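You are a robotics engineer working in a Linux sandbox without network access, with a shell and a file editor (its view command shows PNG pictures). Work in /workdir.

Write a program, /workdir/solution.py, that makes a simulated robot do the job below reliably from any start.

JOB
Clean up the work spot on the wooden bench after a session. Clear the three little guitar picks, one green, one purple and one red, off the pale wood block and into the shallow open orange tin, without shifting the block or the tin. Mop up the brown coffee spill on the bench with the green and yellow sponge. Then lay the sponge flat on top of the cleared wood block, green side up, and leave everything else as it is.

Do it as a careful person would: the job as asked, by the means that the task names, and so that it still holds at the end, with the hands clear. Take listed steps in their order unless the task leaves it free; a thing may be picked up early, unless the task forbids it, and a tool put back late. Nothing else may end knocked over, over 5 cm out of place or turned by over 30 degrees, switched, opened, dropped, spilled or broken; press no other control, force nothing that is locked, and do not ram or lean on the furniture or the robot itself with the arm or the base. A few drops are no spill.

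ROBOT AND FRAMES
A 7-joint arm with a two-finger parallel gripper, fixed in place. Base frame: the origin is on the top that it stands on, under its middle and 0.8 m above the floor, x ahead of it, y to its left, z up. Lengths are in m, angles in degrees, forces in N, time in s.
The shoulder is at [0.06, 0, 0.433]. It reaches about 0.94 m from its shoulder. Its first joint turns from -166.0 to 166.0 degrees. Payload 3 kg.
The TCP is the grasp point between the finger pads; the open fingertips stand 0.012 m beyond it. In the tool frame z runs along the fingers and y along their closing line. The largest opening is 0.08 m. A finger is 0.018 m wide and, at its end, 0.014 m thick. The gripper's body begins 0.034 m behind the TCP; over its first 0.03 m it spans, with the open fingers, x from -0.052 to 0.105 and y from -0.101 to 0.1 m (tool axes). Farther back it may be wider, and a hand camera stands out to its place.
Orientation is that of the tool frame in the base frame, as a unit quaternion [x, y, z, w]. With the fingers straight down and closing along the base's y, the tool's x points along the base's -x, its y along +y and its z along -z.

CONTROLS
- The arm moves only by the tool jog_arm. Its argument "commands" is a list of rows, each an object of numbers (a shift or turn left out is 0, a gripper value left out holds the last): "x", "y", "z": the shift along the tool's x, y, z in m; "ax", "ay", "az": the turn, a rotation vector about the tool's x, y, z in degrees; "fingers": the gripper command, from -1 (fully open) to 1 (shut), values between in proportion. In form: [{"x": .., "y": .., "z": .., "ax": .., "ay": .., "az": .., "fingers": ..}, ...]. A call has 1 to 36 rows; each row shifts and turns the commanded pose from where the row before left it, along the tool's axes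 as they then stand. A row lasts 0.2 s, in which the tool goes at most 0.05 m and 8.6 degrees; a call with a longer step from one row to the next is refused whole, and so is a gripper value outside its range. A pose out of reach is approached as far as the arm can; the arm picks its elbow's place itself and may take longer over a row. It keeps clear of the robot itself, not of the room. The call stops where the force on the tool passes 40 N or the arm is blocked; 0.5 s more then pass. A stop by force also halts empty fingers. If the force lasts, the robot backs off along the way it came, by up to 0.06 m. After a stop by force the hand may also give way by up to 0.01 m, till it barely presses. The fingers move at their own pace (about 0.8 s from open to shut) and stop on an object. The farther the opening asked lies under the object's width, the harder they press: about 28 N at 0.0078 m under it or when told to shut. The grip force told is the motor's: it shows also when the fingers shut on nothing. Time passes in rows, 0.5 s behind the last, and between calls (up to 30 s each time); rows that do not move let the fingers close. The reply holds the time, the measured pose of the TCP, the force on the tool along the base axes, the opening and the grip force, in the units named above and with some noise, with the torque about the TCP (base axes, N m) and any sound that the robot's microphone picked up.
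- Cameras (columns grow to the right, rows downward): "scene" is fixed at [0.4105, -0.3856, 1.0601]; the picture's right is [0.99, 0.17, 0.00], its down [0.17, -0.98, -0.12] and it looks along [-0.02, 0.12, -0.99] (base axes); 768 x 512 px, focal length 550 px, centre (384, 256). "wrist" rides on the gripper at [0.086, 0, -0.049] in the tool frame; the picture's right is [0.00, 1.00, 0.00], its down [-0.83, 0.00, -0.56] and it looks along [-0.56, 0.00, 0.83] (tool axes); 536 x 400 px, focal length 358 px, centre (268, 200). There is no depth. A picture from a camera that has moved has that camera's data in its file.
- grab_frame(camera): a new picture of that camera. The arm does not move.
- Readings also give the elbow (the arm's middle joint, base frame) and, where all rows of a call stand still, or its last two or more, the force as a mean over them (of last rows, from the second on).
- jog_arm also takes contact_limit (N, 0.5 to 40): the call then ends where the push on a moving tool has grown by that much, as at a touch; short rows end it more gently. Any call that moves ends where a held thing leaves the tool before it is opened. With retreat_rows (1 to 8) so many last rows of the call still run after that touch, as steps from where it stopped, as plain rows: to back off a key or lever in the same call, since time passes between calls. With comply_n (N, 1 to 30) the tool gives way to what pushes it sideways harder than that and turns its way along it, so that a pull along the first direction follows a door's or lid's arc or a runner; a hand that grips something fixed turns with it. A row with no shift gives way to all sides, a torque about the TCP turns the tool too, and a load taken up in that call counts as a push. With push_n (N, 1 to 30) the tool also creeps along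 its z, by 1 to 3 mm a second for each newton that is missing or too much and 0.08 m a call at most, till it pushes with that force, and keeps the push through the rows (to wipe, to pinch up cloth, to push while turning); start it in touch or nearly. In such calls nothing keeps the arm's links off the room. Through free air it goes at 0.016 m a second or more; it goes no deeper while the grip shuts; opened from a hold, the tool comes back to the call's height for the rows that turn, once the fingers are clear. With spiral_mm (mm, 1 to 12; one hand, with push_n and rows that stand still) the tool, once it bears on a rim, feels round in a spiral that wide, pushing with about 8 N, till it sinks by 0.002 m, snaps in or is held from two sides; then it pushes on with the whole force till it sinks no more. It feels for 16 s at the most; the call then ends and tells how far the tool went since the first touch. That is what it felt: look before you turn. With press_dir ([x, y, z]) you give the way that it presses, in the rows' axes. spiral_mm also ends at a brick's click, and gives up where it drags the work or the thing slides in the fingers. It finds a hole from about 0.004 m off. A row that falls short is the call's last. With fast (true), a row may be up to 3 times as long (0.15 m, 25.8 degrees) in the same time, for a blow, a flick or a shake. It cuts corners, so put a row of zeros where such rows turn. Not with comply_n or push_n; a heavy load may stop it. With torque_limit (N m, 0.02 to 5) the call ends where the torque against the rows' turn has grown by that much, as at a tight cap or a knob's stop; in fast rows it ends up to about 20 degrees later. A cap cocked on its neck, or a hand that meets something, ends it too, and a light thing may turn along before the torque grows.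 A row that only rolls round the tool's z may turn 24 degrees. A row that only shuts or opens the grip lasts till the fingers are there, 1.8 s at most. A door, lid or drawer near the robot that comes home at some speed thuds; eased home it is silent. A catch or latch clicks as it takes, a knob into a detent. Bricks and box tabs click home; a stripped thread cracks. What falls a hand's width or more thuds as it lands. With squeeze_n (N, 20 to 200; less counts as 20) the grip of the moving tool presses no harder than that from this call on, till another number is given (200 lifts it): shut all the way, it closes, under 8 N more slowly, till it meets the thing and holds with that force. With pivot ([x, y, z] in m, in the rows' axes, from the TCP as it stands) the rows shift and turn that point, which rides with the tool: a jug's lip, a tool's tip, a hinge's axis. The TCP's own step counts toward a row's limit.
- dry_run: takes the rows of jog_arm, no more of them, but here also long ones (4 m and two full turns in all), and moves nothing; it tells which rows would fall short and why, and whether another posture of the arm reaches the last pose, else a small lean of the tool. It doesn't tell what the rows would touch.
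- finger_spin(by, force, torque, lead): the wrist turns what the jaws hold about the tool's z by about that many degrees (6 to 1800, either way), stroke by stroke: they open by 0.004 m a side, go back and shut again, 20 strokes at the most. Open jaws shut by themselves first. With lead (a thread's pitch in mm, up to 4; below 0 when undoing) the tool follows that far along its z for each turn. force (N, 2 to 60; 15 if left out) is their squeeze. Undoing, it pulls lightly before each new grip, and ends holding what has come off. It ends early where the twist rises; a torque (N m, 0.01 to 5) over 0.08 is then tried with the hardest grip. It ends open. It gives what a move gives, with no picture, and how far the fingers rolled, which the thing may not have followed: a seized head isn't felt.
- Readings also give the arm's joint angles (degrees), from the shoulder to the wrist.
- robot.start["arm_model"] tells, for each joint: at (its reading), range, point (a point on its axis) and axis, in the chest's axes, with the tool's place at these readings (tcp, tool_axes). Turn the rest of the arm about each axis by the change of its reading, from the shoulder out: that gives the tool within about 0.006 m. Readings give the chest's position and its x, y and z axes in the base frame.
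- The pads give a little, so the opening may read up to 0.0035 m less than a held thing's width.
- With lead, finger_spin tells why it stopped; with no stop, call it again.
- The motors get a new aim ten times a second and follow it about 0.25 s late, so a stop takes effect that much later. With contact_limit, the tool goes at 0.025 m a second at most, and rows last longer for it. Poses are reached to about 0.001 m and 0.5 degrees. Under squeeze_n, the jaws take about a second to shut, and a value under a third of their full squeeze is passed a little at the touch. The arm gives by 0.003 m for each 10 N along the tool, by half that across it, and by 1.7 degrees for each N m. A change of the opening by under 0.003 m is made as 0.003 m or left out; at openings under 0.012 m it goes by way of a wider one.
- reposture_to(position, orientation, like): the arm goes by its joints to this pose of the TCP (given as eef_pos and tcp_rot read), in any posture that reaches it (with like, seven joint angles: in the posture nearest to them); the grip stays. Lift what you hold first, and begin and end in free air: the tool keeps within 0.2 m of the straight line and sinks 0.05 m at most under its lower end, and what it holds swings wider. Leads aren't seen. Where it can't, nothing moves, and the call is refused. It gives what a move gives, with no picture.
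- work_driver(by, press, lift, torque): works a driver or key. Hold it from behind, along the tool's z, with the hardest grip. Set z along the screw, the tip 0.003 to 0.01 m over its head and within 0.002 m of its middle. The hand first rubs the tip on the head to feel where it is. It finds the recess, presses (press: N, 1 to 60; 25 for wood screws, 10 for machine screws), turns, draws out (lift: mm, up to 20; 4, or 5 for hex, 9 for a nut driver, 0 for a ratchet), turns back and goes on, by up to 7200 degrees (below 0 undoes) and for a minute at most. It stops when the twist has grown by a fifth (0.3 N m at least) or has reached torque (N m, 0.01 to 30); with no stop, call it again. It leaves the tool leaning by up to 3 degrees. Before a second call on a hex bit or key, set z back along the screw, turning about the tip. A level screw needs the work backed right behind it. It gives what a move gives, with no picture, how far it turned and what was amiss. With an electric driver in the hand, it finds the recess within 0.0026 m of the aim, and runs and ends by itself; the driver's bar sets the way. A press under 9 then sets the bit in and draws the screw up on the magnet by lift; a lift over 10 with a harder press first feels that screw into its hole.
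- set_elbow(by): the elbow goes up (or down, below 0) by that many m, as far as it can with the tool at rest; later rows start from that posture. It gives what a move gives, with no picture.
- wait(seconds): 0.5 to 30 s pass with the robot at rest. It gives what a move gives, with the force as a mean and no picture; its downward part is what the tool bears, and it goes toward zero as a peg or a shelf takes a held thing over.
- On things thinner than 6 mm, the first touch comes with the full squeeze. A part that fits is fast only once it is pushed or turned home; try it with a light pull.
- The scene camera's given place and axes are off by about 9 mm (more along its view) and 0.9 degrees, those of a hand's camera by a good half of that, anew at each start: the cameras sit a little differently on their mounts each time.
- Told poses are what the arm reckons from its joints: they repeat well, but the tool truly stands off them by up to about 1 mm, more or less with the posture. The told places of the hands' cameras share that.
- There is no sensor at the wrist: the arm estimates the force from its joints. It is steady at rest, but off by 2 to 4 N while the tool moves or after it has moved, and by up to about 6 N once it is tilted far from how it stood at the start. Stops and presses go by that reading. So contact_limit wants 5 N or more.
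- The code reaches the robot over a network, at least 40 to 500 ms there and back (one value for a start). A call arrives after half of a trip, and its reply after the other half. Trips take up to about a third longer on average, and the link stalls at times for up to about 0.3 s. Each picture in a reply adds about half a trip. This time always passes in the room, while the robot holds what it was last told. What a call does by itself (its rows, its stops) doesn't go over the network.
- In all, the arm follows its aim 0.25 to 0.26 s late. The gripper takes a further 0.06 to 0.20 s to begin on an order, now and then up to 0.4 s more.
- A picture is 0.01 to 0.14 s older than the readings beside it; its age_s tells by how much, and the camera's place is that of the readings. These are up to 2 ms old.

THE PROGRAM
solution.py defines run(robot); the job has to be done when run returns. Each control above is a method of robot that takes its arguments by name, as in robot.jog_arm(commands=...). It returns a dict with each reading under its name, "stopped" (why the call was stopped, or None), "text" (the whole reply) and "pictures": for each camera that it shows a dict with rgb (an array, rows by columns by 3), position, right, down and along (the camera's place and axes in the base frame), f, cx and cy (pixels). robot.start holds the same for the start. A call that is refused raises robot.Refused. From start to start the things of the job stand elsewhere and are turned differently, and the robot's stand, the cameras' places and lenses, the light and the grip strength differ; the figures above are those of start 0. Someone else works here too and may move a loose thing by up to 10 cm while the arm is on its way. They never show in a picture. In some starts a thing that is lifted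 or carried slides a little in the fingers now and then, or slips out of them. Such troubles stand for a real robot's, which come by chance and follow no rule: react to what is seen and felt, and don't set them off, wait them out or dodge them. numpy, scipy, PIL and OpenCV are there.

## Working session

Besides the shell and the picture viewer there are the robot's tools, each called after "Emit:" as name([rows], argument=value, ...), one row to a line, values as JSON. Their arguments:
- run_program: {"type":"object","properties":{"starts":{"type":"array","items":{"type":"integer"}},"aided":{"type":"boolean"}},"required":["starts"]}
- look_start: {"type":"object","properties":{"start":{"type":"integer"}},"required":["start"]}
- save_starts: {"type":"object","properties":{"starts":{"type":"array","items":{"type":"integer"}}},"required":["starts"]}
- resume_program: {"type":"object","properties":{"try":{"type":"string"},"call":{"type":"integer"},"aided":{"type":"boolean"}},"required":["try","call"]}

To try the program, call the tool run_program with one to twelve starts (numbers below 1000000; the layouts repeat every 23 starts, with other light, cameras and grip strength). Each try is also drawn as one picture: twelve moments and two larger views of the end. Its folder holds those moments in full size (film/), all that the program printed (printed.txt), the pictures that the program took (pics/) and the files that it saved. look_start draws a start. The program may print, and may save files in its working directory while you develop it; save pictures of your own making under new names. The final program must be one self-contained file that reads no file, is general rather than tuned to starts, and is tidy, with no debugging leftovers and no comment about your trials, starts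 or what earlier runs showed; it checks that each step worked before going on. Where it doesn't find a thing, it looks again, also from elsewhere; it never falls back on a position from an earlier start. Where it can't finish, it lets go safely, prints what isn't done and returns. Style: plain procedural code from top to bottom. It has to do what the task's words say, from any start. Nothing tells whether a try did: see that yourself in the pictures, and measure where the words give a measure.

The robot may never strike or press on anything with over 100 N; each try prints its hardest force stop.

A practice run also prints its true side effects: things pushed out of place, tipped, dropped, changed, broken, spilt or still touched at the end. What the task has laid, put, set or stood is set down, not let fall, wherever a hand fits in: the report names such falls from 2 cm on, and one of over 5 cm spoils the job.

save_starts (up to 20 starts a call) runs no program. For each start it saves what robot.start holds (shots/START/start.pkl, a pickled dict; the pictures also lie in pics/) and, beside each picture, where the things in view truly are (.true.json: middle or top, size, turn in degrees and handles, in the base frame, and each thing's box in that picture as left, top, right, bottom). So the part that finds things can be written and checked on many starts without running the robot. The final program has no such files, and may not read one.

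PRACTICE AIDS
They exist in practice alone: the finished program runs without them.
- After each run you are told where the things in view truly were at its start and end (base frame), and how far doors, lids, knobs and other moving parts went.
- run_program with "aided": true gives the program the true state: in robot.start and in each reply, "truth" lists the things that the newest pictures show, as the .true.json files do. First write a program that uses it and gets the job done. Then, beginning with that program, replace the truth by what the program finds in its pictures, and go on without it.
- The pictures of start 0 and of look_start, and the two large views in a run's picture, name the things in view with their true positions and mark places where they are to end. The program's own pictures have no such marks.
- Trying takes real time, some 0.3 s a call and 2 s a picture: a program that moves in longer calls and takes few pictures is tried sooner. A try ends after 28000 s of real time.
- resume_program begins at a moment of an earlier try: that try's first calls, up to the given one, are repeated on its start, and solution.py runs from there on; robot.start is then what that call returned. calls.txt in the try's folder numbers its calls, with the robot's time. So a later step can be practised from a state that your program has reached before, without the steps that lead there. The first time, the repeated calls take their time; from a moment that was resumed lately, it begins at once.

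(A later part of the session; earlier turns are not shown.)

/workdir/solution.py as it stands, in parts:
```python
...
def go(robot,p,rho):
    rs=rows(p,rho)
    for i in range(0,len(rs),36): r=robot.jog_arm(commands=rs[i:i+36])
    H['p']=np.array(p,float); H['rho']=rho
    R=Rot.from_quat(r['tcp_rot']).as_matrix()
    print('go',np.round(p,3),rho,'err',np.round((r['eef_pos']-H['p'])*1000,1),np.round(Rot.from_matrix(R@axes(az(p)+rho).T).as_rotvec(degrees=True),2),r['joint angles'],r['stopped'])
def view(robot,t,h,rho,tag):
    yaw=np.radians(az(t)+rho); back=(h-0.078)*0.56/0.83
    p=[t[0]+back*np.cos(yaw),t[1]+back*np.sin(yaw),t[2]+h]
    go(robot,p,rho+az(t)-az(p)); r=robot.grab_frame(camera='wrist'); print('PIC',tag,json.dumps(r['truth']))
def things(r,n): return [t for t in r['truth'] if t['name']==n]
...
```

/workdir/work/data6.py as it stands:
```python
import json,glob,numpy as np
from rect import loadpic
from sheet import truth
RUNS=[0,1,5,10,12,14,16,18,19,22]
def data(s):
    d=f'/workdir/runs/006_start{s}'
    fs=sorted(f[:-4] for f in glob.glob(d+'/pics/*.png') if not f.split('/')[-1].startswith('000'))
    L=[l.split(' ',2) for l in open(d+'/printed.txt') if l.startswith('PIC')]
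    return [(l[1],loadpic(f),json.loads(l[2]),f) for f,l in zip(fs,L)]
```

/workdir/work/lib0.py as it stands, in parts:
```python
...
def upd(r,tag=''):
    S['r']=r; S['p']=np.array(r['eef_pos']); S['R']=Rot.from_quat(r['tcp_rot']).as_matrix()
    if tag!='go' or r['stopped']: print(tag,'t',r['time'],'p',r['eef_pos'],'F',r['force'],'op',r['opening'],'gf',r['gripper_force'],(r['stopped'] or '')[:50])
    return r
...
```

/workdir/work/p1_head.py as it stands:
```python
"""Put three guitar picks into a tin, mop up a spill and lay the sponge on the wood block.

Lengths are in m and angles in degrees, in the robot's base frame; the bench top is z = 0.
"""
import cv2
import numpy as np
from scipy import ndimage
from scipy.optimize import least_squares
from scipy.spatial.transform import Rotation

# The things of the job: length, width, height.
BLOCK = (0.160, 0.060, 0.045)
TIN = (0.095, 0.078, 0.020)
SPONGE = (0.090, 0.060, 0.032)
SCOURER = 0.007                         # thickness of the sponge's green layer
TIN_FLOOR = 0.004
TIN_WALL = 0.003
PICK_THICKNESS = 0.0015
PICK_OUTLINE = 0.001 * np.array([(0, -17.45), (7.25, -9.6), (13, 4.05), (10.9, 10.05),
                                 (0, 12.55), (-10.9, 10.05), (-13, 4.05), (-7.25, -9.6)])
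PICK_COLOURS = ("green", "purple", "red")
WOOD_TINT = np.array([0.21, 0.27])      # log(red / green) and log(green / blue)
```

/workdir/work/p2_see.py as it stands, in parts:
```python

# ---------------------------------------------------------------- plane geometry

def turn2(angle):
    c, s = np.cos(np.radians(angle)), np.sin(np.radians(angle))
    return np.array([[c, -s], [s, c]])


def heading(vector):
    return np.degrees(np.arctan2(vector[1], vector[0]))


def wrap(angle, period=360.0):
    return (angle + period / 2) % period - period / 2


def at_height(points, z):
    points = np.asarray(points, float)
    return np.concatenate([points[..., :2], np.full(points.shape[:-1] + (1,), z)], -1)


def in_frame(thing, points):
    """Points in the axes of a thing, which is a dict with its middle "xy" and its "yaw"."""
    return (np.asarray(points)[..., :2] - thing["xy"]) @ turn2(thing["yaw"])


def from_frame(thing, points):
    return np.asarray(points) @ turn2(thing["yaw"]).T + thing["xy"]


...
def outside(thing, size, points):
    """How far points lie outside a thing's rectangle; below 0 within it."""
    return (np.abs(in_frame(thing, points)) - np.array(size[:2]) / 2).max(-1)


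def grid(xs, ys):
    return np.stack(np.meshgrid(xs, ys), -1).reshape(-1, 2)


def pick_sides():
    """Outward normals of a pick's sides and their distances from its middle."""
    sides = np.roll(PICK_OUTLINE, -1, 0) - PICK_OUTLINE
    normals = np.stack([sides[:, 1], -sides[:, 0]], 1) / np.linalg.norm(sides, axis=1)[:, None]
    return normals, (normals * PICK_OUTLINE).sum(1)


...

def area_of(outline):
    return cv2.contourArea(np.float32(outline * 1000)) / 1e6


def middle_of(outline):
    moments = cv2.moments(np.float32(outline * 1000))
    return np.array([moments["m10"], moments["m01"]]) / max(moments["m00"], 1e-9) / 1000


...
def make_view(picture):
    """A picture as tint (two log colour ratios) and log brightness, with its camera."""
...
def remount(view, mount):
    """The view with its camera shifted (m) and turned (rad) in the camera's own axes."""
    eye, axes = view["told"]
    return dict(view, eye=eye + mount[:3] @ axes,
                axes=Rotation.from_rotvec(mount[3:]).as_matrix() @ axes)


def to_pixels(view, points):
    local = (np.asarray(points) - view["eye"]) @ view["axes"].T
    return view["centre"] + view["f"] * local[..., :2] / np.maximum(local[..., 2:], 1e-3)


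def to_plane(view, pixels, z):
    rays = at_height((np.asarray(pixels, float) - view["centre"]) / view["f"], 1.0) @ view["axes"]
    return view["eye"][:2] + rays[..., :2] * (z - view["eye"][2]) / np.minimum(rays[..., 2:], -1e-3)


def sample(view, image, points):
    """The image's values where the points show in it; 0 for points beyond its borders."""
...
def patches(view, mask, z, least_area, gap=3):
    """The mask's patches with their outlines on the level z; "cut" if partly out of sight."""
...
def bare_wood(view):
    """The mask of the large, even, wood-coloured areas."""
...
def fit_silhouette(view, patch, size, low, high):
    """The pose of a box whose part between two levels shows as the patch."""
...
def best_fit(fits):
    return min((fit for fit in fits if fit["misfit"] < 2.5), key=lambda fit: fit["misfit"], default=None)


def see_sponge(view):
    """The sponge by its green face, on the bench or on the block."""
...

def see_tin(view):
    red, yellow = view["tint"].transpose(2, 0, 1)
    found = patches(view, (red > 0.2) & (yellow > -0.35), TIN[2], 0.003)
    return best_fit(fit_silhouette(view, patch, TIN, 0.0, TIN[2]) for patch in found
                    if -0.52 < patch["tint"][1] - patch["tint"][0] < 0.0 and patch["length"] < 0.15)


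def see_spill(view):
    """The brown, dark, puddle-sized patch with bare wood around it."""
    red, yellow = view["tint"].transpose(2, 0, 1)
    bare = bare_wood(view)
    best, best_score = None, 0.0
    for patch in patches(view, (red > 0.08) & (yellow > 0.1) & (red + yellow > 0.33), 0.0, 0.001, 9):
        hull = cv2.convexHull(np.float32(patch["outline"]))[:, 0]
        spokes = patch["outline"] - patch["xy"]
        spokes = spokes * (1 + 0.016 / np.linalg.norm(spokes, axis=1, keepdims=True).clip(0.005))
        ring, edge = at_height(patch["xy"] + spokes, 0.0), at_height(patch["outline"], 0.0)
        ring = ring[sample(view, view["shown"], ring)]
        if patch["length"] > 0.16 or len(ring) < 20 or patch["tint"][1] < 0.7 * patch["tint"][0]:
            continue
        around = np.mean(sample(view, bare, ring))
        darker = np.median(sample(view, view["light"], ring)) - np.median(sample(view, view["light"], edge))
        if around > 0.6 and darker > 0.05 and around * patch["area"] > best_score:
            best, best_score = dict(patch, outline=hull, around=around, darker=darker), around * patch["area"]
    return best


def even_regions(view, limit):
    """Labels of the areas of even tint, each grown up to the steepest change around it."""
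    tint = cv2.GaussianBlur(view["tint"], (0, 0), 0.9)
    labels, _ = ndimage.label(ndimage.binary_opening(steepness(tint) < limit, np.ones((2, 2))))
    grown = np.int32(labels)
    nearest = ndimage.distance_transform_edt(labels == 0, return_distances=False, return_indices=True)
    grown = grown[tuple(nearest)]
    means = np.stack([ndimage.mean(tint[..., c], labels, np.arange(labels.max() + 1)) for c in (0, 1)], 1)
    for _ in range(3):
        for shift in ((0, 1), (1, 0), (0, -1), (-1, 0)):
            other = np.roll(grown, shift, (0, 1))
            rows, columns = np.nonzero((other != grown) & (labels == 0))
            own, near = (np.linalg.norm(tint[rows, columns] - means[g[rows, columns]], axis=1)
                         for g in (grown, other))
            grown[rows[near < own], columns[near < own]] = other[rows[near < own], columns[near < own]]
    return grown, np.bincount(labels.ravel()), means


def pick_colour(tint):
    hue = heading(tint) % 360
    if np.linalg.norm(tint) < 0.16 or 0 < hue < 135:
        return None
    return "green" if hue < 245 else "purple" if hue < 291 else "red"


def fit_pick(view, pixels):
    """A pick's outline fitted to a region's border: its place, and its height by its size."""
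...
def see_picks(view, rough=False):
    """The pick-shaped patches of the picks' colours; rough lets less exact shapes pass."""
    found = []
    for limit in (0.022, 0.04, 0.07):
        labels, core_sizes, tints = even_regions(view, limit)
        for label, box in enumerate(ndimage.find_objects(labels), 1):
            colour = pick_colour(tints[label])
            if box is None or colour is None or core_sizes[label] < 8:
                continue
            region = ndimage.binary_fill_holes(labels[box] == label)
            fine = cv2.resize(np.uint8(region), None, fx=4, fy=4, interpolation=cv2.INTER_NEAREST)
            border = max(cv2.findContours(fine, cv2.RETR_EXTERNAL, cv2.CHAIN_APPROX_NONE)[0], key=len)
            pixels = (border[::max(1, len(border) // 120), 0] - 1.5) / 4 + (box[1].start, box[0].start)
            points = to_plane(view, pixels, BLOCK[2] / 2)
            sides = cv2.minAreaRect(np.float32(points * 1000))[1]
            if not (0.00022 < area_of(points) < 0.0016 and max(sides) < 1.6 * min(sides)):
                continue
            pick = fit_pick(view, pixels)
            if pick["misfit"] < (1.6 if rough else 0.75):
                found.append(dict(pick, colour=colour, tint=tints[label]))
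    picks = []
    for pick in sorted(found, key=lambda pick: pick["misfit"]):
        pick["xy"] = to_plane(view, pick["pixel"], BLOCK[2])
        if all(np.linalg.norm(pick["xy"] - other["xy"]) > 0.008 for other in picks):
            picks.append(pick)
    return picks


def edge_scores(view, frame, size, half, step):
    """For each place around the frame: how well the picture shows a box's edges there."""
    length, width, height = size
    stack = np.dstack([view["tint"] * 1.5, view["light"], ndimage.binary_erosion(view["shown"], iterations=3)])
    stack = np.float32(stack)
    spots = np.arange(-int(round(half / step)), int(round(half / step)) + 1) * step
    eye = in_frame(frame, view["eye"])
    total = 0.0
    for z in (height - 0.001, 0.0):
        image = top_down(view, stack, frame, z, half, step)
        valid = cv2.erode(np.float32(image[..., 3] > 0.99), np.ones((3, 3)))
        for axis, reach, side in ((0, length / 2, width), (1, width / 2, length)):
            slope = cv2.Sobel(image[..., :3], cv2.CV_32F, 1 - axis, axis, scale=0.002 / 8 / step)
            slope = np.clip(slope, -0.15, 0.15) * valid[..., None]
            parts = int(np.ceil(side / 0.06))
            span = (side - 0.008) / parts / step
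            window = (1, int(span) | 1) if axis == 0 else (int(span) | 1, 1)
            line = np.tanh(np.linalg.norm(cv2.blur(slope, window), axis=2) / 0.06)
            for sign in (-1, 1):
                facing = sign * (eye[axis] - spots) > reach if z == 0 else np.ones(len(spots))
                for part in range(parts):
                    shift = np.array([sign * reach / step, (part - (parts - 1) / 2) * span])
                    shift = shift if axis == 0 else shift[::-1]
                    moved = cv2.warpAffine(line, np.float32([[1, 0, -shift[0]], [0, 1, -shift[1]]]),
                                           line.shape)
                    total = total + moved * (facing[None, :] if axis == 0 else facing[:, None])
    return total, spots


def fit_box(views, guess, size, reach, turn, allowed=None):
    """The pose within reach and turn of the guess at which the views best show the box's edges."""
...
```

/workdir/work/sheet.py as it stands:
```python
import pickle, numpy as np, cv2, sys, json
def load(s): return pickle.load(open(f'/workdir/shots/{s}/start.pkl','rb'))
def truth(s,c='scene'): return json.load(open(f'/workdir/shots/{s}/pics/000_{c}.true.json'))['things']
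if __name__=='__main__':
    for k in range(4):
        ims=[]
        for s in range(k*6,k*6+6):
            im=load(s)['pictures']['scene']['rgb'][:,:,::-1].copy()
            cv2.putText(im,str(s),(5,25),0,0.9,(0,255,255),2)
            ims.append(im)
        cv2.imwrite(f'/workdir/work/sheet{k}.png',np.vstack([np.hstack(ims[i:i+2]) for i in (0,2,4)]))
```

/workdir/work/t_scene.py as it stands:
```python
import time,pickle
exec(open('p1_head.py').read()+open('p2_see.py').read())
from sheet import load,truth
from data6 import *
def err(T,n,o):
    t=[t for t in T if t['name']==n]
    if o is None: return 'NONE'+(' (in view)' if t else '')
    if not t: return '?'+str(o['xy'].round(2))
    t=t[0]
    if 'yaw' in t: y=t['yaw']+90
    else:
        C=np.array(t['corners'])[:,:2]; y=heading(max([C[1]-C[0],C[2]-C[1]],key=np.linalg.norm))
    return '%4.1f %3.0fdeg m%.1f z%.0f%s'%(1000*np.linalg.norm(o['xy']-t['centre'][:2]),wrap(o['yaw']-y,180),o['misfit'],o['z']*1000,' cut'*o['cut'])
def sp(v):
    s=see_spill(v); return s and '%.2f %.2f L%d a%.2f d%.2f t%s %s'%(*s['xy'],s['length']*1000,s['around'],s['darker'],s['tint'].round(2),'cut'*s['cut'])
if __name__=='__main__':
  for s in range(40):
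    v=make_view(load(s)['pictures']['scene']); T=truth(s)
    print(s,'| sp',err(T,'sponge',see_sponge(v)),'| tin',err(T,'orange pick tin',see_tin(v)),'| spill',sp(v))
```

View /workdir/work/o.png

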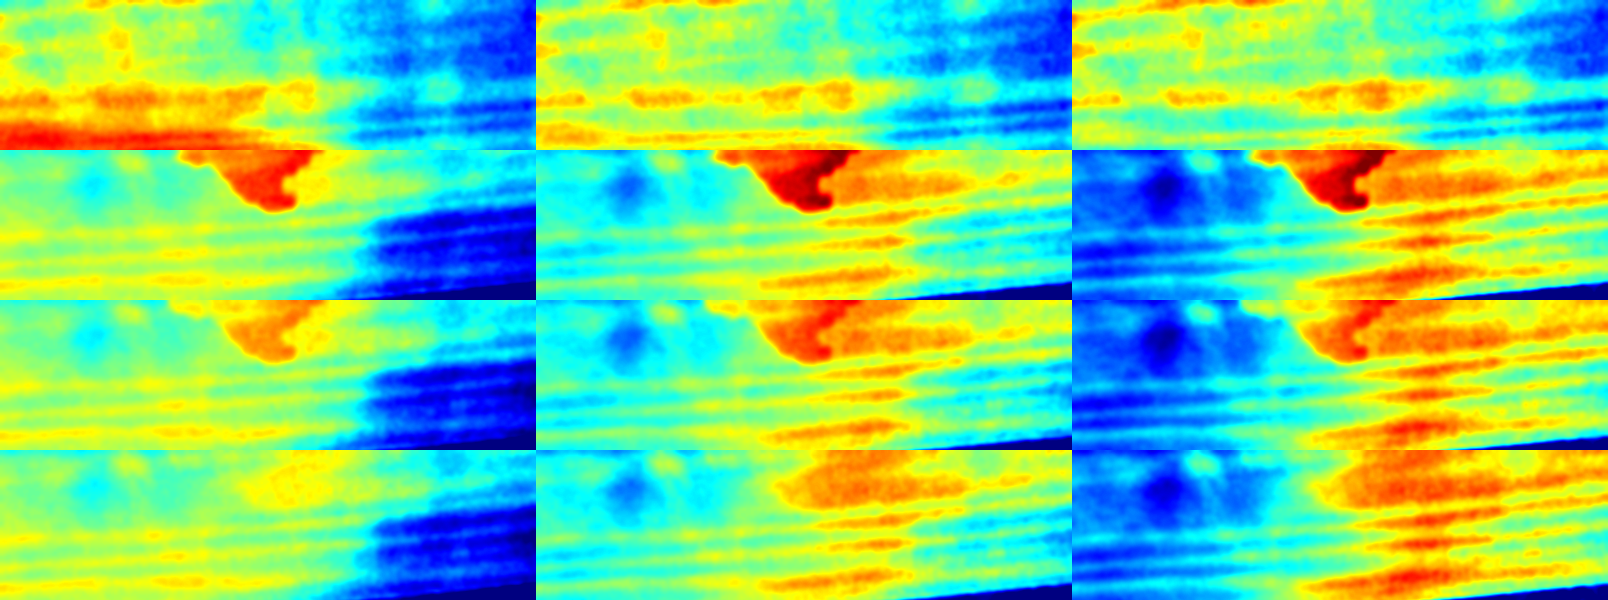

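```bash
cd /workdir/work && python3 - <<'E'
s=open('p2_see.py').read()
a=s.index('def see_tin(view)'); b=s.index('def even_regions')
s=s[:a]+'''def see_tin(view):
    red, yellow = view["tint"].transpose(2, 0, 1)
    fits = []
    for orange in ((red > 0.2) & (yellow > -0.35), (red > 0.24) & (yellow < red - 0.08)):
        for patch in patches(view, orange, TIN[2], 0.003):
            if -0.52 < patch["tint"][1] - patch["tint"][0] < 0 and patch["length"] < 0.15:
                fits.append(fit_silhouette(view, patch, TIN, 0.0, TIN[2]))
    return best_fit(fits)


def see_spill(view):
    """The brown, dark, puddle-sized patch with bare wood around it."""
    red, yellow = view["tint"].transpose(2, 0, 1)
    brown = (red > 0.08) & (yellow > 0.1) & (red + yellow > 0.33)
    brown &= (yellow > red - 0.15) | (view["light"] < 2.9)
    bare = bare_wood(view)
    best, best_score = None, 0.0
    for patch in patches(view, brown, 0.0, 0.001, gap=9):
        hull = cv2.convexHull(np.float32(patch["outline"]))[:, 0].astype(float)
        spokes = patch["outline"] - patch["xy"]
        spokes *= 1 + 0.016 / np.linalg.norm(spokes, axis=1, keepdims=True).clip(0.005)
        ring = at_height(patch["xy"] + spokes, 0.0)
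        ring = ring[sample(view, view["shown"], ring)]
        if patch["length"] > 0.16 or len(ring) < 20:
            continue
        around = np.mean(sample(view, bare, ring))
        darker = (np.median(sample(view, view["light"], ring))
                  - np.median(sample(view, view["light"], at_height(patch["outline"], 0.0))))
        if around > 0.55 and darker > 0.2 and around * patch["area"] > best_score:
            best, best_score = dict(patch, outline=hull, z=0.0), around * patch["area"]
    return best


def see_stain(view, spill):
    """The points at the spill's place that are still browner than the wood around it."""
    span = np.arange(-1, 1, 0.002 / spill["length"]) * spill["length"]
    points = at_height(spill["xy"] + grid(span, span), 0.0)
    points = points[sample(view, view["shown"], points)]
    apart = outside_outline(spill["outline"], points)
    tints = sample(view, cv2.GaussianBlur(view["tint"], (0, 0), 2), points)
    ring = (apart > 0.008) & (apart < 0.03) & (np.linalg.norm(tints, axis=1) < 0.25)
    wood = np.percentile(tints[ring].sum(1), 85) if ring.sum() > 50 else 0.1
    stained = (tints.sum(1) > wood + 0.08) & (tints[:, 1] > tints[:, 0] - 0.1)
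    return points[stained & (apart < 0.004), :2]


'''+s[b:]
s=s.replace('if fit["misfit"] < 2.5)','if fit["misfit"] < 3)')
a=s.index('def pick_sides'); b=s.index('def area_of')
s=s[:a]+'''def sides_of(outline):
    """A convex, anticlockwise outline's outward normals and its sides' distances from 0."""
    sides = np.roll(outline, -1, 0) - outline
    normals = np.stack([sides[:, 1], -sides[:, 0]], 1) / np.linalg.norm(sides, axis=1)[:, None]
    return normals, (normals * outline).sum(1)


def outside_outline(outline, points):
    normals, distances = sides_of(outline)
    return (np.asarray(points)[..., :2] @ normals.T - distances).max(-1)


'''+s[b:]
s=s.replace('pick_sides()','sides_of(PICK_OUTLINE)')
s=s.replace('''def heading(vector):
    return np.degrees(np.arctan2(vector[1], vector[0]))
''','''def towards(angle):
    return np.stack([np.cos(np.radians(angle)), np.sin(np.radians(angle))], -1)


def heading(vector):
    return np.degrees(np.arctan2(vector[..., 1], vector[..., 0]))


def distance(one, other):
    return np.linalg.norm(np.asarray(one)[..., :2] - np.asarray(other)[..., :2], axis=-1)
''')
s=s.replace('''def grid(xs, ys):
    return np.stack(np.meshgrid(xs, ys), -1).reshape(-1, 2)
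''','''def grid(*axes):
    return np.stack(np.meshgrid(*axes), -1).reshape(-1, len(axes))


def box_points(*ranges, spacing=0.017):
    return grid(*(np.linspace(low, high, int(np.ceil((high - low) / spacing)) + 1)
                  for low, high in ranges))
''')
# picks: wood-surround test for rough finds, count in tin
s=s.replace('''            pick = fit_pick(view, pixels)
''','''            ring = at_height(middle_of(points) + 0.026 * towards(np.arange(0, 360, 15)), BLOCK[2] / 2)
            if rough and np.mean(np.linalg.norm(sample(view, view["tint"], ring), axis=1) < 0.2) < 0.4:
                continue
            pick = fit_pick(view, pixels)
''')
s=s.replace('''def edge_scores(''','''def see_tin_contents(view, tin):
    """How many picks lie in the tin, and the points of its floor that they cover."""
    floor = box_points(*((-side / 2 + TIN_WALL, side / 2 - TIN_WALL) for side in TIN[:2]), spacing=0.002)
    floor = from_frame(tin, floor)
    tints = sample(view, view["tint"], at_height(floor, TIN_FLOOR + PICK_THICKNESS))
    red, yellow = tints.T
    covered = (np.hypot(red, yellow) > 0.2) & ((red < 0.08) & (red + yellow < -0.2) | (yellow < red - 0.58))
    colours = [pick_colour(tint) for tint in tints[covered]]
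    by_colour = sum(colours.count(colour) * 0.002 ** 2 > 0.00012 for colour in PICK_COLOURS)
    by_area = int(covered.sum() * 0.002 ** 2 / area_of(PICK_OUTLINE) + 0.6)
    return max(by_colour, by_area), floor[covered]


def edge_scores(''')
open('p2_see.py','w').write(s)
h=open('p1_head.py').read()
h=h.replace('import cv2\n','import re\n\nimport cv2\n')
h=h.replace('''

# ------''','''

# ------''')
h=h.rstrip()+'''

# The robot.
SHOULDER = np.array([0.06, 0.0, 0.433])
UPPER_ARM, FOREARM = 0.3266, 0.3928
WRIST_BACK, WRIST_ASIDE = 0.207, 0.088  # from the TCP to the middle of the wrist
FINGERTIP = 0.0123                      # beyond the TCP
OPEN = 0.08
CAMERA_AHEAD, CAMERA_ABOVE = 0.086, 0.049
STAND = (0.35, 0.34, 0.10)              # the plate that the arm is bolted to
STAND_PLACE = {"xy": np.array([-0.015, 0.05]), "yaw": 0.0, "z": 0.0}

# How the work is done.
HIGH = 0.28                             # a height of the TCP that clears all on the bench
SPONGE_HOLD = 0.024                     # the TCP's height over the sponge's underside
SPONGE_SQUEEZED = 0.040
SPONGE_PITCHES = (0, 15, 25, -12)
MAP_CORNER, MAP_CELL, MAP_COUNT = np.array([-0.5, -1.0]), 0.01, (200, 160)
MAP_LEVELS = (0.0, 0.015, 0.03, 0.045, 0.06, 0.08, 0.10, 0.13, 0.17, 0.23)


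class Unfinished(Exception):
    """A step can't be completed."""


'''
open('p1_head.py','w').write(h)
E
cat > p3_move.py <<'E'


# ---------------------------------------------------------------- the arm's reach and room
# A pose is [x, y, z, yaw, pitch]. Yaw is the heading of the hand's camera side, and pitch
# lifts that side, so that the fingers point towards it.

def tool_axes(poses):
    yaw, pitch = np.radians(poses[..., 3]), np.radians(poses[..., 4])
    c, s, level, tilt = np.cos(yaw), np.sin(yaw), np.cos(pitch), np.sin(pitch)
    return np.stack([np.stack([c * level, s * level, tilt], -1), np.stack([s, -c, 0 * c], -1),
                     np.stack([c * tilt, s * tilt, -level], -1)], -1)


def raised(poses, by):
    return poses + (0, 0, by, 0, 0)


def to_polar(poses):
    """Bearing and radius about the first joint, height, twist of the wrist, pitch."""
    bearing = heading(poses[..., :2] - SHOULDER[:2])
    twist = (poses[..., 3] - bearing - 45) % 360 + 45
    return np.stack([bearing, distance(poses, SHOULDER), poses[..., 2], twist, poses[..., 4]], -1)


def from_polar(polar):
    poses = np.array(polar, float)
    poses[..., :2] = SHOULDER[:2] + polar[..., 1:2] * towards(polar[..., 0])
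    poses[..., 3] += polar[..., 0]
    return poses


def radius_works(radius, z, twist, pitch):
    """Whether the elbow and the wrist stay within their limits."""
    tilt, level = np.sin(np.radians(pitch)), np.cos(np.radians(pitch))
    out, aside = tilt * np.cos(np.radians(twist)), tilt * np.sin(np.radians(twist))
    offset = WRIST_ASIDE / np.sqrt(1 - out ** 2)
    back = WRIST_BACK - offset * out
    wrist_out = np.hypot(radius - offset - back * out, back * aside)
    wrist_up = z + back * level - SHOULDER[2]
    span = np.hypot(wrist_out, wrist_up)
    bend = np.arccos(np.clip((FOREARM ** 2 + span ** 2 - UPPER_ARM ** 2) / (2 * FOREARM * span), -1, 1))
    sixth_joint = 168 - np.degrees(np.arctan2(wrist_out, wrist_up) + bend + np.arctan2(out, level))
    return (span > 0.23) & (span < 0.711) & (sixth_joint > -31) & (radius > 0.16)


def reachable(poses):
    bearing, radius, z, twist, pitch = np.moveaxis(to_polar(poses), -1, 0)
    leans_aside = np.abs(pitch * np.sin(np.radians(twist))) > np.interp(radius, (0.3, 0.45), (13, 30))
    return radius_works(radius, z, twist, pitch) & (twist > 75) & (twist < 378) & ~leans_aside


def into_reach(polar):
    """Polar poses, each moved in or out as little as it takes to be reachable."""
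    radii = np.hstack([polar[:, 1:2], np.tile(np.arange(0.16, 0.9, 0.002), (len(polar), 1))])
    works = radius_works(radii, polar[:, 2:3], polar[:, 3:4], polar[:, 4:5])
    nearest = np.where(works, np.abs(radii - polar[:, 1:2]), 9).argmin(1)
    return np.column_stack([polar[:, 0], radii[np.arange(len(polar)), nearest], polar[:, 2:]])


def body_points():
    """The gripper's body, its camera and the wrist above them, in the tool's axes."""
    return np.vstack([box_points((-0.052, 0.045), (-0.101, 0.101), (-0.066, -0.034)),
                      box_points((0.06, 0.108), (-0.032, 0.032), (-0.082, -0.034)),
                      box_points((-0.055, 0.055), (-0.06, 0.06), (-0.2, -0.1), spacing=0.04)])


def finger_points(opening):
    one = box_points((-0.009, 0.009), (opening / 2, opening / 2 + 0.014), (0.0, FINGERTIP), spacing=0.007)
    return np.vstack([one, one * (1, -1, 1)])


def place_points(poses, points):
    return poses[:, None, :3] + points @ tool_axes(poses).transpose(0, 2, 1)


def known_boxes(job):
    boxes = {"stand": (STAND_PLACE, STAND), "block": (job["block"], BLOCK),
             "tin": (job["tin"], TIN), "sponge": (job["sponge"], SPONGE)}
    return {name: box for name, box in boxes.items() if box[0] is not None}


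def map_cells():
    return MAP_CORNER + grid(np.arange(MAP_COUNT[1]), np.arange(MAP_COUNT[0])) * MAP_CELL


def note_free_space(job, view):
    """Lower the map of heights wherever the view looks through to the bare bench."""
    bare, cells, heights = bare_wood(view), map_cells(), job["heights"]
    for level in MAP_LEVELS:
        free = sample(view, bare, at_height(cells, level))
        heights[free] = np.minimum(heights[free], level)


def doubtful_heights(job):
    """How high things may stand at each cell of the map, leaving out the known ones."""
    cells, heights = map_cells(), job["heights"].copy()
    for thing, size in known_boxes(job).values():
        heights[outside(thing, size, cells) < 0.02] = 0.0
    if job["spill"] is not None:
        heights[distance(cells, job["spill"]["xy"]) < job["spill"]["length"] / 2 + 0.015] = 0.0
    return heights.reshape(MAP_COUNT)


def clashes(job, poses, points, margin, ignore=()):
    """For each pose: whether the tool's points meet a known thing, and their risk with others."""
    heights, hits, risks = doubtful_heights(job), [], []
    for start in range(0, len(poses), 500):
        placed = place_points(poses[start:start + 500], points)
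        hit = np.zeros(placed.shape[:2], bool)
        for name, (thing, size) in known_boxes(job).items():
            if name not in ignore:
                low = placed[..., 2] < thing["z"] + size[2] + 0.005
                hit[low] |= outside(thing, size, placed[low]) < margin
        cell = np.round((placed[..., :2] - MAP_CORNER) / MAP_CELL).astype(int)
        cell = np.clip(cell, 0, np.array(MAP_COUNT[::-1]) - 1)
        depth = heights[cell[..., 1], cell[..., 0]] - np.maximum(placed[..., 2], 0)
        hits.append(hit.any(1))
        risks.append(np.clip(depth / 0.01, 0, 1).sum(1))
    return np.concatenate(hits), np.concatenate(risks)


def rate_poses(job, poses, lower_parts, ignore=(), lift=0.035):
    """The cost of working at each pose; infinite where it's out of reach or a thing is in the way."""
    costs = np.full(len(poses), np.inf)
    index = np.flatnonzero(reachable(poses) & reachable(raised(poses, lift)))
    if len(index):
        body_hit, body_risk = clashes(job, poses[index], body_points(), 0.008, ("sponge",))
        lower_hit, lower_risk = clashes(job, poses[index], lower_parts, 0.005, ignore)
        costs[index] = np.where(body_hit | lower_hit, np.inf, np.sqrt(body_risk + lower_risk))
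    return costs


def turning_cost(job, poses):
    return np.abs(to_polar(poses)[..., 3] - to_polar(job["pose"])[3]) / 200


# ---------------------------------------------------------------- moving

def take_reading(job, reading):
    axes = Rotation.from_quat(reading["tcp_rot"]).as_matrix()
    job["reading"], job["axes"] = reading, axes
    job["pose"] = np.array([*reading["eef_pos"], heading(axes[:, 1]) + 90, np.degrees(np.arcsin(axes[2, 0]))])
    return reading


def is_gripping(job):
    return job["reading"]["gripper_force"] > 2.0


def set_opening(job, opening):
    job["opening"] = opening
    take_reading(job, job["robot"].jog_arm(commands=[{"fingers": float(1 - 2 * opening / OPEN)}]))


def make_rows(job, path, step):
    """Rows from the measured pose through the path, and for each the pose that it heads for."""
    position, axes, rows, aims = job["pose"][:3], job["axes"], [], []
    for aim, pose in enumerate(path):
        turn = Rotation.from_matrix(axes.T @ tool_axes(pose)).as_rotvec(degrees=True)
        shift = pose[:3] - position
        count = max(1, int(np.ceil(max(np.linalg.norm(shift) / step, np.linalg.norm(turn) / 8.4))))
        for _ in range(count):
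            values = (*(shift / count) @ axes, *turn / count)
            rows.append(dict(zip(("x", "y", "z", "ax", "ay", "az"), map(float, values))))
            aims.append(aim)
            axes = axes @ Rotation.from_rotvec(turn / count, degrees=True).as_matrix()
        position = pose[:3]
    return rows, aims


def follow(job, path, step=0.045, **options):
    """Move the tool through the poses; returns why it stopped short, or None."""
    for _ in range(12):
        rows, aims = make_rows(job, path, step)
        for first in range(0, len(rows), 36):
            reading = job["robot"].jog_arm(commands=rows[first:first + 36], **options)
            stopped = take_reading(job, reading)["stopped"]
            if stopped:
                break
        if not stopped or "held thing left" not in stopped:
            return stopped
        # A soft thing that shifts in the fingers stops the call too.
        if not is_gripping(job):
            return stopped
        row = re.search(r"row (\d+)", stopped)
        path = path[aims[min(first + int(row.group(1)) if row else first, len(aims) - 1)]:]
    return stopped


def move(job, path, step=0.045):
    """Move through free air. The move ends early if the held thing is lost."""
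    stopped = follow(job, path, step)
    if stopped and "held thing left" not in stopped:
        raise Unfinished("the arm was stopped on its way")
    if job["held"] is not None and not is_gripping(job):
        job["held"] = None


def touch_down(job, pose, lowest, step):
    """Lower the tool from the pose till it touches; tells whether it did."""
    bottom = raised(pose, lowest - pose[2])
    stopped = follow(job, [pose, bottom], step, contact_limit=5)
    return bool(stopped) and "held thing left" not in stopped


def rise(job, by):
    move(job, from_polar(into_reach(to_polar(raised(job["pose"], by)[None]))), step=0.025)


def route(start, goal, cruise):
    """Poses that go up to the cruising height, round the first joint and down to the goal."""
    stops = to_polar(np.array([start, start, goal, goal]))
    stops[1:3, 2] = cruise
    if abs(stops[3, 3] - stops[0, 3]) > 30:
        stops[1:3, 4] = 0.0
    stops[1:3] = into_reach(stops[1:3])
    path = []
    for one, other in zip(stops, stops[1:]):
        bearing, radius, z, twist, pitch = other - one
        length = np.linalg.norm([np.radians(bearing) * max(one[1], other[1]), radius, z])
        turn = max(np.hypot(bearing + twist, pitch), abs(twist) / 1.5)
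        if length > 0.001 or turn > 0.5:
            path.extend(np.linspace(one, other, int(np.ceil(max(length / 0.04, turn / 8))) + 1)[1:])
    return from_polar(into_reach(np.array(path or [stops[3]])))


def carried_points(job):
    fingers = finger_points(job["opening"])
    return fingers if job["held"] is None else np.vstack([fingers, job["held"]["points"]])


def travel(job, goal):
    """Go to the pose on the lowest route that is seen to be clear."""
    lowest = max(job["pose"][2], goal[2])
    heights = [lowest, *np.arange(lowest + 0.025, HIGH, 0.03), max(lowest, HIGH)]
    points = np.vstack([body_points(), carried_points(job)])
    points = np.vstack([points, points + (0, 0, 0.012)])
    routes, costs = [route(job["pose"], goal, height) for height in heights], []
    for height, path in zip(heights, routes):
        hit, risk = clashes(job, path, points, 0.01)
        costs.append(20 * hit.sum() + np.sqrt(risk.sum()) + (height - lowest) / 0.03)
    move(job, routes[int(np.argmin(costs))])


# ---------------------------------------------------------------- looking

def prepare_view(job, reading, camera):
    """The reading's picture of that camera, with the robot itself left out."""
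    view = make_view(reading["pictures"][camera])
    shown = view["shown"]
    if camera == "wrist":
        top = 155 if job["held"] is not None and job["held"]["name"] == "sponge" else 308
        shown[top:] = False
        if job["opening"] == OPEN:
            shown[top:, 150:385] = True
        return remount(view, job["mount"])
    tcp = np.array(reading["eef_pos"])
    joints = [at_height(SHOULDER, 0.1), SHOULDER, reading["elbow"], tcp + (0, 0, WRIST_BACK), tcp + (0, 0, 0.05)]
    arm = np.zeros(shown.shape, np.uint8)
    for point in np.vstack([np.linspace(one, other, 10) for one, other in zip(joints, joints[1:])]):
        depth = max((point - view["eye"]) @ view["axes"][2], 0.05)
        middle = np.clip(to_pixels(view, point), -5000, 5000).astype(int)
        cv2.circle(arm, tuple(map(int, middle)), int(view["f"] * 0.13 / depth), 1, -1)
    return dict(view, eye=view["eye"] + job["scene_shift"], arm=arm > 0)


def learn_from(job, view):
    note_free_space(job, dict(view, shown=view["shown"] & ~view.get("arm", np.False_)))


def look(job, camera="wrist"):
    reading = take_reading(job, job["robot"].grab_frame(camera=camera))
    view = prepare_view(job, reading, camera)
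    if job["calibrated"]:
        learn_from(job, view)
    return view


def look_at(job, xy, level, height, twists=None, slant=32.0):
    """A picture of a place on a level by the hand's camera, with the TCP that high over it."""
    if twists is None:
        twists = np.append(np.arange(90, 361, 15), np.clip(to_polar(job["pose"])[3], 80, 370))
    bearing, drop = heading(xy - SHOULDER[:2]), height + CAMERA_ABOVE
    yaws = bearing + np.array(twists, float)
    places = xy + (drop * np.tan(np.radians(slant)) - CAMERA_AHEAD) * towards(yaws)
    polar = into_reach(to_polar(np.column_stack([at_height(places, level + height), yaws, 0 * yaws])))
    polar[:, 3] = np.clip(polar[:, 3], 78, 375)
    poses = from_polar(polar)
    sight = poses[:, :2] + CAMERA_AHEAD * towards(poses[:, 3]) - xy
    ahead = np.degrees(np.arctan2((sight * towards(poses[:, 3])).sum(1), drop)) - slant
    aside = np.degrees(np.arctan2((sight * towards(poses[:, 3] + 90)).sum(1), drop))
    hit, risk = clashes(job, poses, np.vstack([body_points(), carried_points(job)]), 0.01)
    costs = (ahead / 8) ** 2 + (aside / 20) ** 2 + 20 * hit + np.sqrt(risk) / 2 + turning_cost(job, poses)
    travel(job, poses[np.argmin(costs)])
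    return look(job)


def far_views(job, last_seen):
    """Views to search in, each taken when it is asked for: ever more of the bench."""
    if last_seen is not None:
        yield look_at(job, last_seen, 0.0, 0.24)
    yield look(job, "scene")
    middle = heading(job["scene_middle"] - SHOULDER[:2])
    for bearing in np.clip((middle - 75, middle + 75), -100, 100):
        travel(job, from_polar(np.array([bearing, 0.37, HIGH, 180, 0])))
        yield look(job, "scene")
    for twist, turns in ((180, (60, 20, -20, -60)), (360, (-50, 0, 50))):
        for bearing in np.clip(middle + np.array(turns), -100, 100):
            travel(job, from_polar(np.array([bearing, 0.4, HIGH, twist, 0])))
            yield look(job)


def look_closely(job, see, thing):
    """The thing as seen whole and from near by, with that view; None if it isn't there."""
    for height in (0.13, 0.15, 0.19):
        view = look_at(job, thing["xy"], thing["z"], height)
        aim, thing = thing["xy"], see(view)
        if thing is None:
            return None
        if not thing["cut"] and distance(thing["xy"], aim) < 0.04:
            break
    return dict(thing, view=view)


def find(job, name, see):
    """Find a thing anew: where it was last seen, else by searching the bench."""
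    last = job[name]
    found = look_closely(job, see, last) if last is not None else None
    if found is None:
        for view in far_views(job, last["xy"] if last is not None else None):
            glimpse = see(view)
            found = look_closely(job, see, dict(glimpse, z=0.0)) if glimpse is not None else None
            if found is not None:
                break
        else:
            raise Unfinished(f"the {name} wasn't found")
    job[name] = found
    return found
E
cat > p4_job.py <<'E'


# ---------------------------------------------------------------- the block and the cameras

def pick_clusters(view):
    """Groups of differently coloured, pick-like patches that could share the block, best first."""
    picks = [pick for pick in see_picks(view, rough=True) if 0.2 < distance(pick["xy"], SHOULDER) < 0.9]
    clusters = []
    for pick in picks:
        near = [other for other in picks[::-1] if distance(other["xy"], pick["xy"]) < 0.085]
        members = list({other["colour"]: other for other in near}.values())
        clusters.append({"xy": np.mean([member["xy"] for member in members], 0), "picks": members,
                         "score": sum(2 - member["misfit"] for member in members)})
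    clusters.sort(key=lambda cluster: -cluster["score"])
    return [cluster for index, cluster in enumerate(clusters)
            if all(distance(cluster["xy"], other["xy"]) > 0.08 for other in clusters[:index])]


def fit_mount(views, sightings):
    """The shift and turn of the hand's camera at which all views agree on the picks' places."""
    spread = np.array([0.005] * 3 + [0.009] * 3)

    def misses(mount):
        result = [mount / spread]
        for colour in PICK_COLOURS:
            places = np.array([to_plane(remount(view, mount), pick["pixel"], BLOCK[2] + PICK_THICKNESS / 2)
                               for view, picks in zip(views, sightings)
                               for pick in picks if pick["colour"] == colour])
            if len(places) > 2:
                result.append((places - np.median(places, 0)).ravel() / 0.0003)
        return np.concatenate(result)

    fit = least_squares(misses, np.zeros(6), loss="soft_l1", x_scale=spread)
    fit = least_squares(misses, fit.x, loss="cauchy", f_scale=2.0, x_scale=spread)
    agreeing = np.abs(fit.fun[6:]) < 2.5
    return fit.x if agreeing.sum() >= 8 and agreeing.mean() > 0.7 else None


def picks_on_block_level(view):
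    return [pick for pick in see_picks(view) if BLOCK[2] / 2 < pick["z"] < BLOCK[2] + 0.025]


def survey_block(job, xy):
    """Look at the picks from four sides, to set the hand's camera right and find the block."""
    views, sightings = [], []
    for twist, height in ((180, 0.16), (95, 0.12), (190, 0.075), (275, 0.12)):
        views.append(look_at(job, xy, BLOCK[2], height, twists=[twist]))
        sightings.append(picks_on_block_level(views[-1]))
        if not sightings[0]:
            return None
        if len(sightings[-1]) >= len(sightings[0]):
            xy = np.mean([pick["xy"] for pick in sightings[-1]], 0)
    mount = fit_mount(views, sightings)
    if mount is None:
        return None
    job["mount"] = mount
    views = [remount(view, mount) for view in views]
    last = max(reversed(range(len(views))), key=lambda index: len(sightings[index]))
    places = {pick["colour"]: to_plane(views[last], pick["pixel"], BLOCK[2]) for pick in sightings[last]}

    def under_picks(middles, yaw):
        return np.all([outside({"xy": place, "yaw": yaw}, BLOCK, middles) < 0 for place in places.values()], 0)

    guess = {"xy": np.mean(list(places.values()), 0), "yaw": 0.0}
    job["block"] = dict(fit_box(views, guess, BLOCK, 0.075, 90, under_picks), z=0.0)
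    return views, places


def survey(job):
    """Find the block by the picks on it, and the other things roughly."""
    start_view = prepare_view(job, job["robot"].start, "scene")
    job["scene_middle"] = to_plane(start_view, start_view["centre"], 0.0)
    result = None
    for view in itertools.chain([start_view], far_views(job, None)):
        for cluster in pick_clusters(view)[:2]:
            travel(job, from_polar(to_polar(np.array([*cluster["xy"], HIGH, 0, 0])) * (1, 1, 1, 0, 0) + (0, 0, 0, 180, 0)))
            result = survey_block(job, cluster["xy"])
            if result is not None:
                break
        if result is not None:
            break
    else:
        raise Unfinished("the picks weren't found")
    views, places = result
    shifts = [places[pick["colour"]] - pick["xy"] for pick in cluster["picks"] if pick["colour"] in places]
    if "arm" in view and shifts and np.linalg.norm(np.median(shifts, 0)) < 0.05:
        job["scene_shift"] = at_height(np.median(shifts, 0), 0.0)
    job["calibrated"] = True
    start_view = prepare_view(job, job["robot"].start, "scene")
    for view in [start_view, *views]:
        learn_from(job, view)
    for view in (start_view, look(job, "scene")):
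        for name, see in (("tin", see_tin), ("sponge", see_sponge), ("spill", see_spill)):
            thing = see(view)
            if thing is not None and job[name] is None:
                job[name] = dict(thing, z=0.0)


def find_block(job):
    """Find the cleared block anew by its edges."""
    for _ in range(3):
        aim = job["block"]
        views = [look_at(job, aim["xy"], BLOCK[2], 0.16, twists=[twist]) for twist in (270, 180, 95)]
        job["block"] = dict(fit_box(views, aim, BLOCK, 0.11, 45), z=0.0)
        if distance(job["block"]["xy"], aim["xy"]) < 0.02:
            return
    raise Unfinished("the block wasn't found")


# ---------------------------------------------------------------- the picks

def loose_picks(job, view, rough=False):
    """The picks outside the tin that the view shows, each on the block or on the bench."""
    picks = []
    for pick in see_picks(view, rough):
        on_block = to_plane(view, pick["pixel"], BLOCK[2] + PICK_THICKNESS / 2)
        on_bench = to_plane(view, pick["pixel"], PICK_THICKNESS / 2)
        in_tin = outside(job["tin"], TIN, to_plane(view, pick["pixel"], TIN_FLOOR)) < 0
        if pick["z"] > BLOCK[2] / 2 and outside(job["block"], BLOCK, on_block) < 0.004:
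            picks.append(dict(pick, xy=on_block, z=BLOCK[2]))
        elif not in_tin and (rough or abs(pick["z"]) < BLOCK[2] / 2):
            picks.append(dict(pick, xy=on_bench, z=0.0))
    return picks


def search_picks(job):
    """Look for picks that have got astray."""
    checked = []
    for view in far_views(job, (job["block"]["xy"] + job["tin"]["xy"]) / 2):
        for glimpse in loose_picks(job, view, rough=True):
            xy = glimpse["xy"]
            if distance(xy, job["block"]["xy"]) < 0.45 and all(distance(xy, old) > 0.04 for old in checked):
                checked.append(xy)
                picks = loose_picks(job, look_at(job, xy, 0.0, 0.15))
                if picks:
                    return picks
    return []


def plan_pinch(job, pick, picks):
    """The best way to take a pick by its edges: the pose, the pick's width there, and a cost."""
    outline = from_frame(pick, PICK_OUTLINE)
    neighbours = [from_frame(other, PICK_OUTLINE) for other in picks if other is not pick]
    poses, widths, costs = [], [], []
    for yaw in pick["yaw"] + np.arange(1, 360, 2.0):
        frame = {"xy": pick["xy"], "yaw": yaw}
        along, across = in_frame(frame, outline).T
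        touching = (across < across.min() + 0.0006, across > across.max() - 0.0006)
        frame["xy"] = from_frame(frame, (np.mean([along[side].mean() for side in touching]),
                                         (across.min() + across.max()) / 2))
        tips = from_frame(frame, finger_points(np.ptp(across) + 0.007)[:, :2])
        room = min((outside_outline(other, tips).min() for other in neighbours), default=1.0)
        # Parallel to one of its long flanks a pick sits firmest.
        skew = abs(wrap(yaw + 90 - pick["yaw"], 180))
        cost = np.interp(skew, (0, 23, 34, 60, 72, 90), (1.0, 0, 2.5, 4, 2.5, 2))
        cost += np.interp(room, (-0.01, 0, 0.002, 0.005), (30, 8, 2, 0))
        cost += sum(3 for colour, failed in job["failed"] if colour == pick["colour"] and abs(wrap(yaw - failed, 180)) < 12)
        if pick["z"] > 0:
            overhang = outside(job["block"], BLOCK, tips).reshape(2, -1).min(1).max()
            cost += np.interp(overhang, (-0.005, 0.002), (0, 1.5))
        poses.append([*frame["xy"], pick["z"] + FINGERTIP, yaw, 0])
        widths.append(np.ptp(across))
        costs.append(cost)
    poses = np.array(poses)
    ignore = ("block",) if pick["z"] > 0 else ()
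    costs = np.array(costs) + turning_cost(job, poses) + pick["misfit"]
    costs += rate_poses(job, poses, finger_points(0.032), ignore, lift=0.006) / 2
    best = np.argmin(costs)
    return poses[best], widths[best], costs[best]


def take_pick(job, picks):
    """Pinch the pick that is easiest to take and lift it; tells whether it is held."""
    pick = min(picks, key=lambda pick: plan_pinch(job, pick, picks)[2])
    for attempt in range(4):
        pose, width, cost = plan_pinch(job, pick, picks)
        if np.isinf(cost):
            raise Unfinished("the fingers can't get at a pick")
        hover = from_polar(into_reach(to_polar(raised(pose, 0.05)[None])))[0]
        if attempt and distance(hover, job["pose"]) < 0.008 and abs(wrap(hover[3] - job["pose"][3])) < 10:
            break
        travel(job, hover)
        picks = loose_picks(job, look(job))
        if not picks:
            return False
        pick = min(picks, key=lambda other: distance(other["xy"], pick["xy"]))
    else:
        return False
    set_opening(job, width + 0.007)
    move(job, [raised(pose, 0.007)], step=0.02)
    touched = touch_down(job, raised(pose, 0.006), pose[2] - 0.005, 0.001)
    if touched and job["pose"][2] > pose[2] + 0.0008:
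        touched = touch_down(job, raised(pose, job["pose"][2] - pose[2]), pose[2] - 0.005, 0.001)
    if touched and job["pose"][2] < pose[2] + 0.003:
        # A hard squeeze would make the pick jump out, so the fingers close only a little under its width.
        set_opening(job, width - 0.0034)
        if job["reading"]["gripper_force"] < 5 and width > 0.026:
            set_opening(job, 0.021)
    if is_gripping(job):
        points = (at_height(from_frame(pick, PICK_OUTLINE), pick["z"]) - pose[:3]) @ tool_axes(pose)
        job["held"] = {"name": "pick", "points": points, "from": pose}
    else:
        set_opening(job, width + 0.007)
    rise(job, 0.03)
    if job["held"] is None:
        job["failed"].append((pick["colour"], pose[3]))
    return job["held"] is not None


def plan_release(job, covered):
    """The pose at which the held pick is let go: low in the tin, and beside the others if it can be."""
    tin = job["tin"]
    options = grid(np.linspace(-0.028, 0.028, 9), np.linspace(-0.021, 0.021, 7), (0.002, 0.011),
                   np.arange(0, 360, 15), (0, -12, 15, 25))
    poses = np.column_stack([from_frame(tin, options[:, :2]), 0 * options[:, 2],
                             tin["yaw"] + options[:, 3], options[:, 4]])
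    parts = np.vstack([finger_points(job["opening"] + 0.011), job["held"]["points"]])
    placed = place_points(poses, parts)
    poses[:, 2] = TIN_FLOOR + options[:, 2] - placed[..., 2].min(1)
    room = -outside(tin, TIN, placed).max(1) - TIN_WALL
    fits = room > 0.003
    poses, options, room = poses[fits], options[fits], room[fits]
    costs = np.abs(poses[:, 4]) / 12 + options[:, 2] / 0.006 + np.interp(room, (0.003, 0.007), (1.5, 0))
    if len(covered):
        apart = distance(poses[:, None], covered[None]).min(1)
        costs += np.interp(apart, (0, 0.016), (2.5, 0))
    costs += np.interp(distance(poses, tin["xy"]), (0, 0.025), (0.5, 0))
    costs += turning_cost(job, poses) + rate_poses(job, poses, parts, ("tin",), lift=0.025)
    if np.isinf(costs.min()):
        raise Unfinished("the hand can't get into the tin")
    return poses[np.argmin(costs)]


def check_tin(job):
    tin = find(job, "tin", see_tin)
    job["in_tin"], covered = see_tin_contents(tin["view"], tin)
    return covered


def put_pick(job):
    """Set the held pick down in the tin."""
    for _ in range(3):
        covered = check_tin(job)
        if job["held"] is None or not is_gripping(job):
            break
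        pose = plan_release(job, covered)
        travel(job, raised(pose, 0.06))
        if job["held"] is None:
            break
        move(job, [raised(pose, 0.025)])
        if not touch_down(job, raised(pose, 0.024), pose[2], 0.005) or job["pose"][2] < pose[2] + 0.006:
            job["delivered"] += is_gripping(job)
            set_opening(job, job["opening"] + 0.011)
            job["held"] = None
        rise(job, 0.025)
        rise(job, 0.035)
        if job["held"] is None:
            break
    else:
        raise Unfinished("the pick can't be set down in the tin")
    job["held"] = None
    set_opening(job, OPEN)
    check_tin(job)


def clear_picks(job):
    check_tin(job)
    for _ in range(14):
        picks = loose_picks(job, look_at(job, job["block"]["xy"], BLOCK[2], 0.12))
        if not picks and job["in_tin"] < len(PICK_COLOURS):
            picks = search_picks(job)
        if not picks:
            if max(job["in_tin"], job["delivered"]) < len(PICK_COLOURS):
                raise Unfinished("a pick wasn't found")
            return
        if take_pick(job, picks):
            put_pick(job)
        else:
            set_opening(job, OPEN)
    raise Unfinished("a pick won't stay in the fingers")


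# ---------------------------------------------------------------- the sponge

def sponge_points(pitch):
    """A sponge that is held with this pitch, in the tool's axes."""
    points = box_points((-SPONGE[0] / 2, SPONGE[0] / 2), (-SPONGE[1] / 2, SPONGE[1] / 2),
                        (-SPONGE_HOLD, SPONGE[2] - SPONGE_HOLD), spacing=0.015)
    return points @ tool_axes(np.array([0, 0, 0, 0, pitch], float))


def plan_grasp(job, sponge, pitch_costs):
    """The best pose to hold a sponge across its width, with one of these pitches, and its cost."""
    options = grid((0, 180), list(pitch_costs))
    poses = np.array([[*sponge["xy"], sponge["z"] + SPONGE_HOLD, sponge["yaw"] + turn, pitch]
                      for turn, pitch in options], float)
    costs = rate_poses(job, poses, finger_points(OPEN), ("sponge",)) + turning_cost(job, poses)
    costs += [pitch_costs[pitch] for _, pitch in options]
    return poses[np.argmin(costs)], costs.min()


def plan_drag(job, pitch_costs):
    """Two poses between which the fingertips draw the sponge to where it can be grasped."""
    sponge, best, best_cost = job["sponge"], None, np.inf
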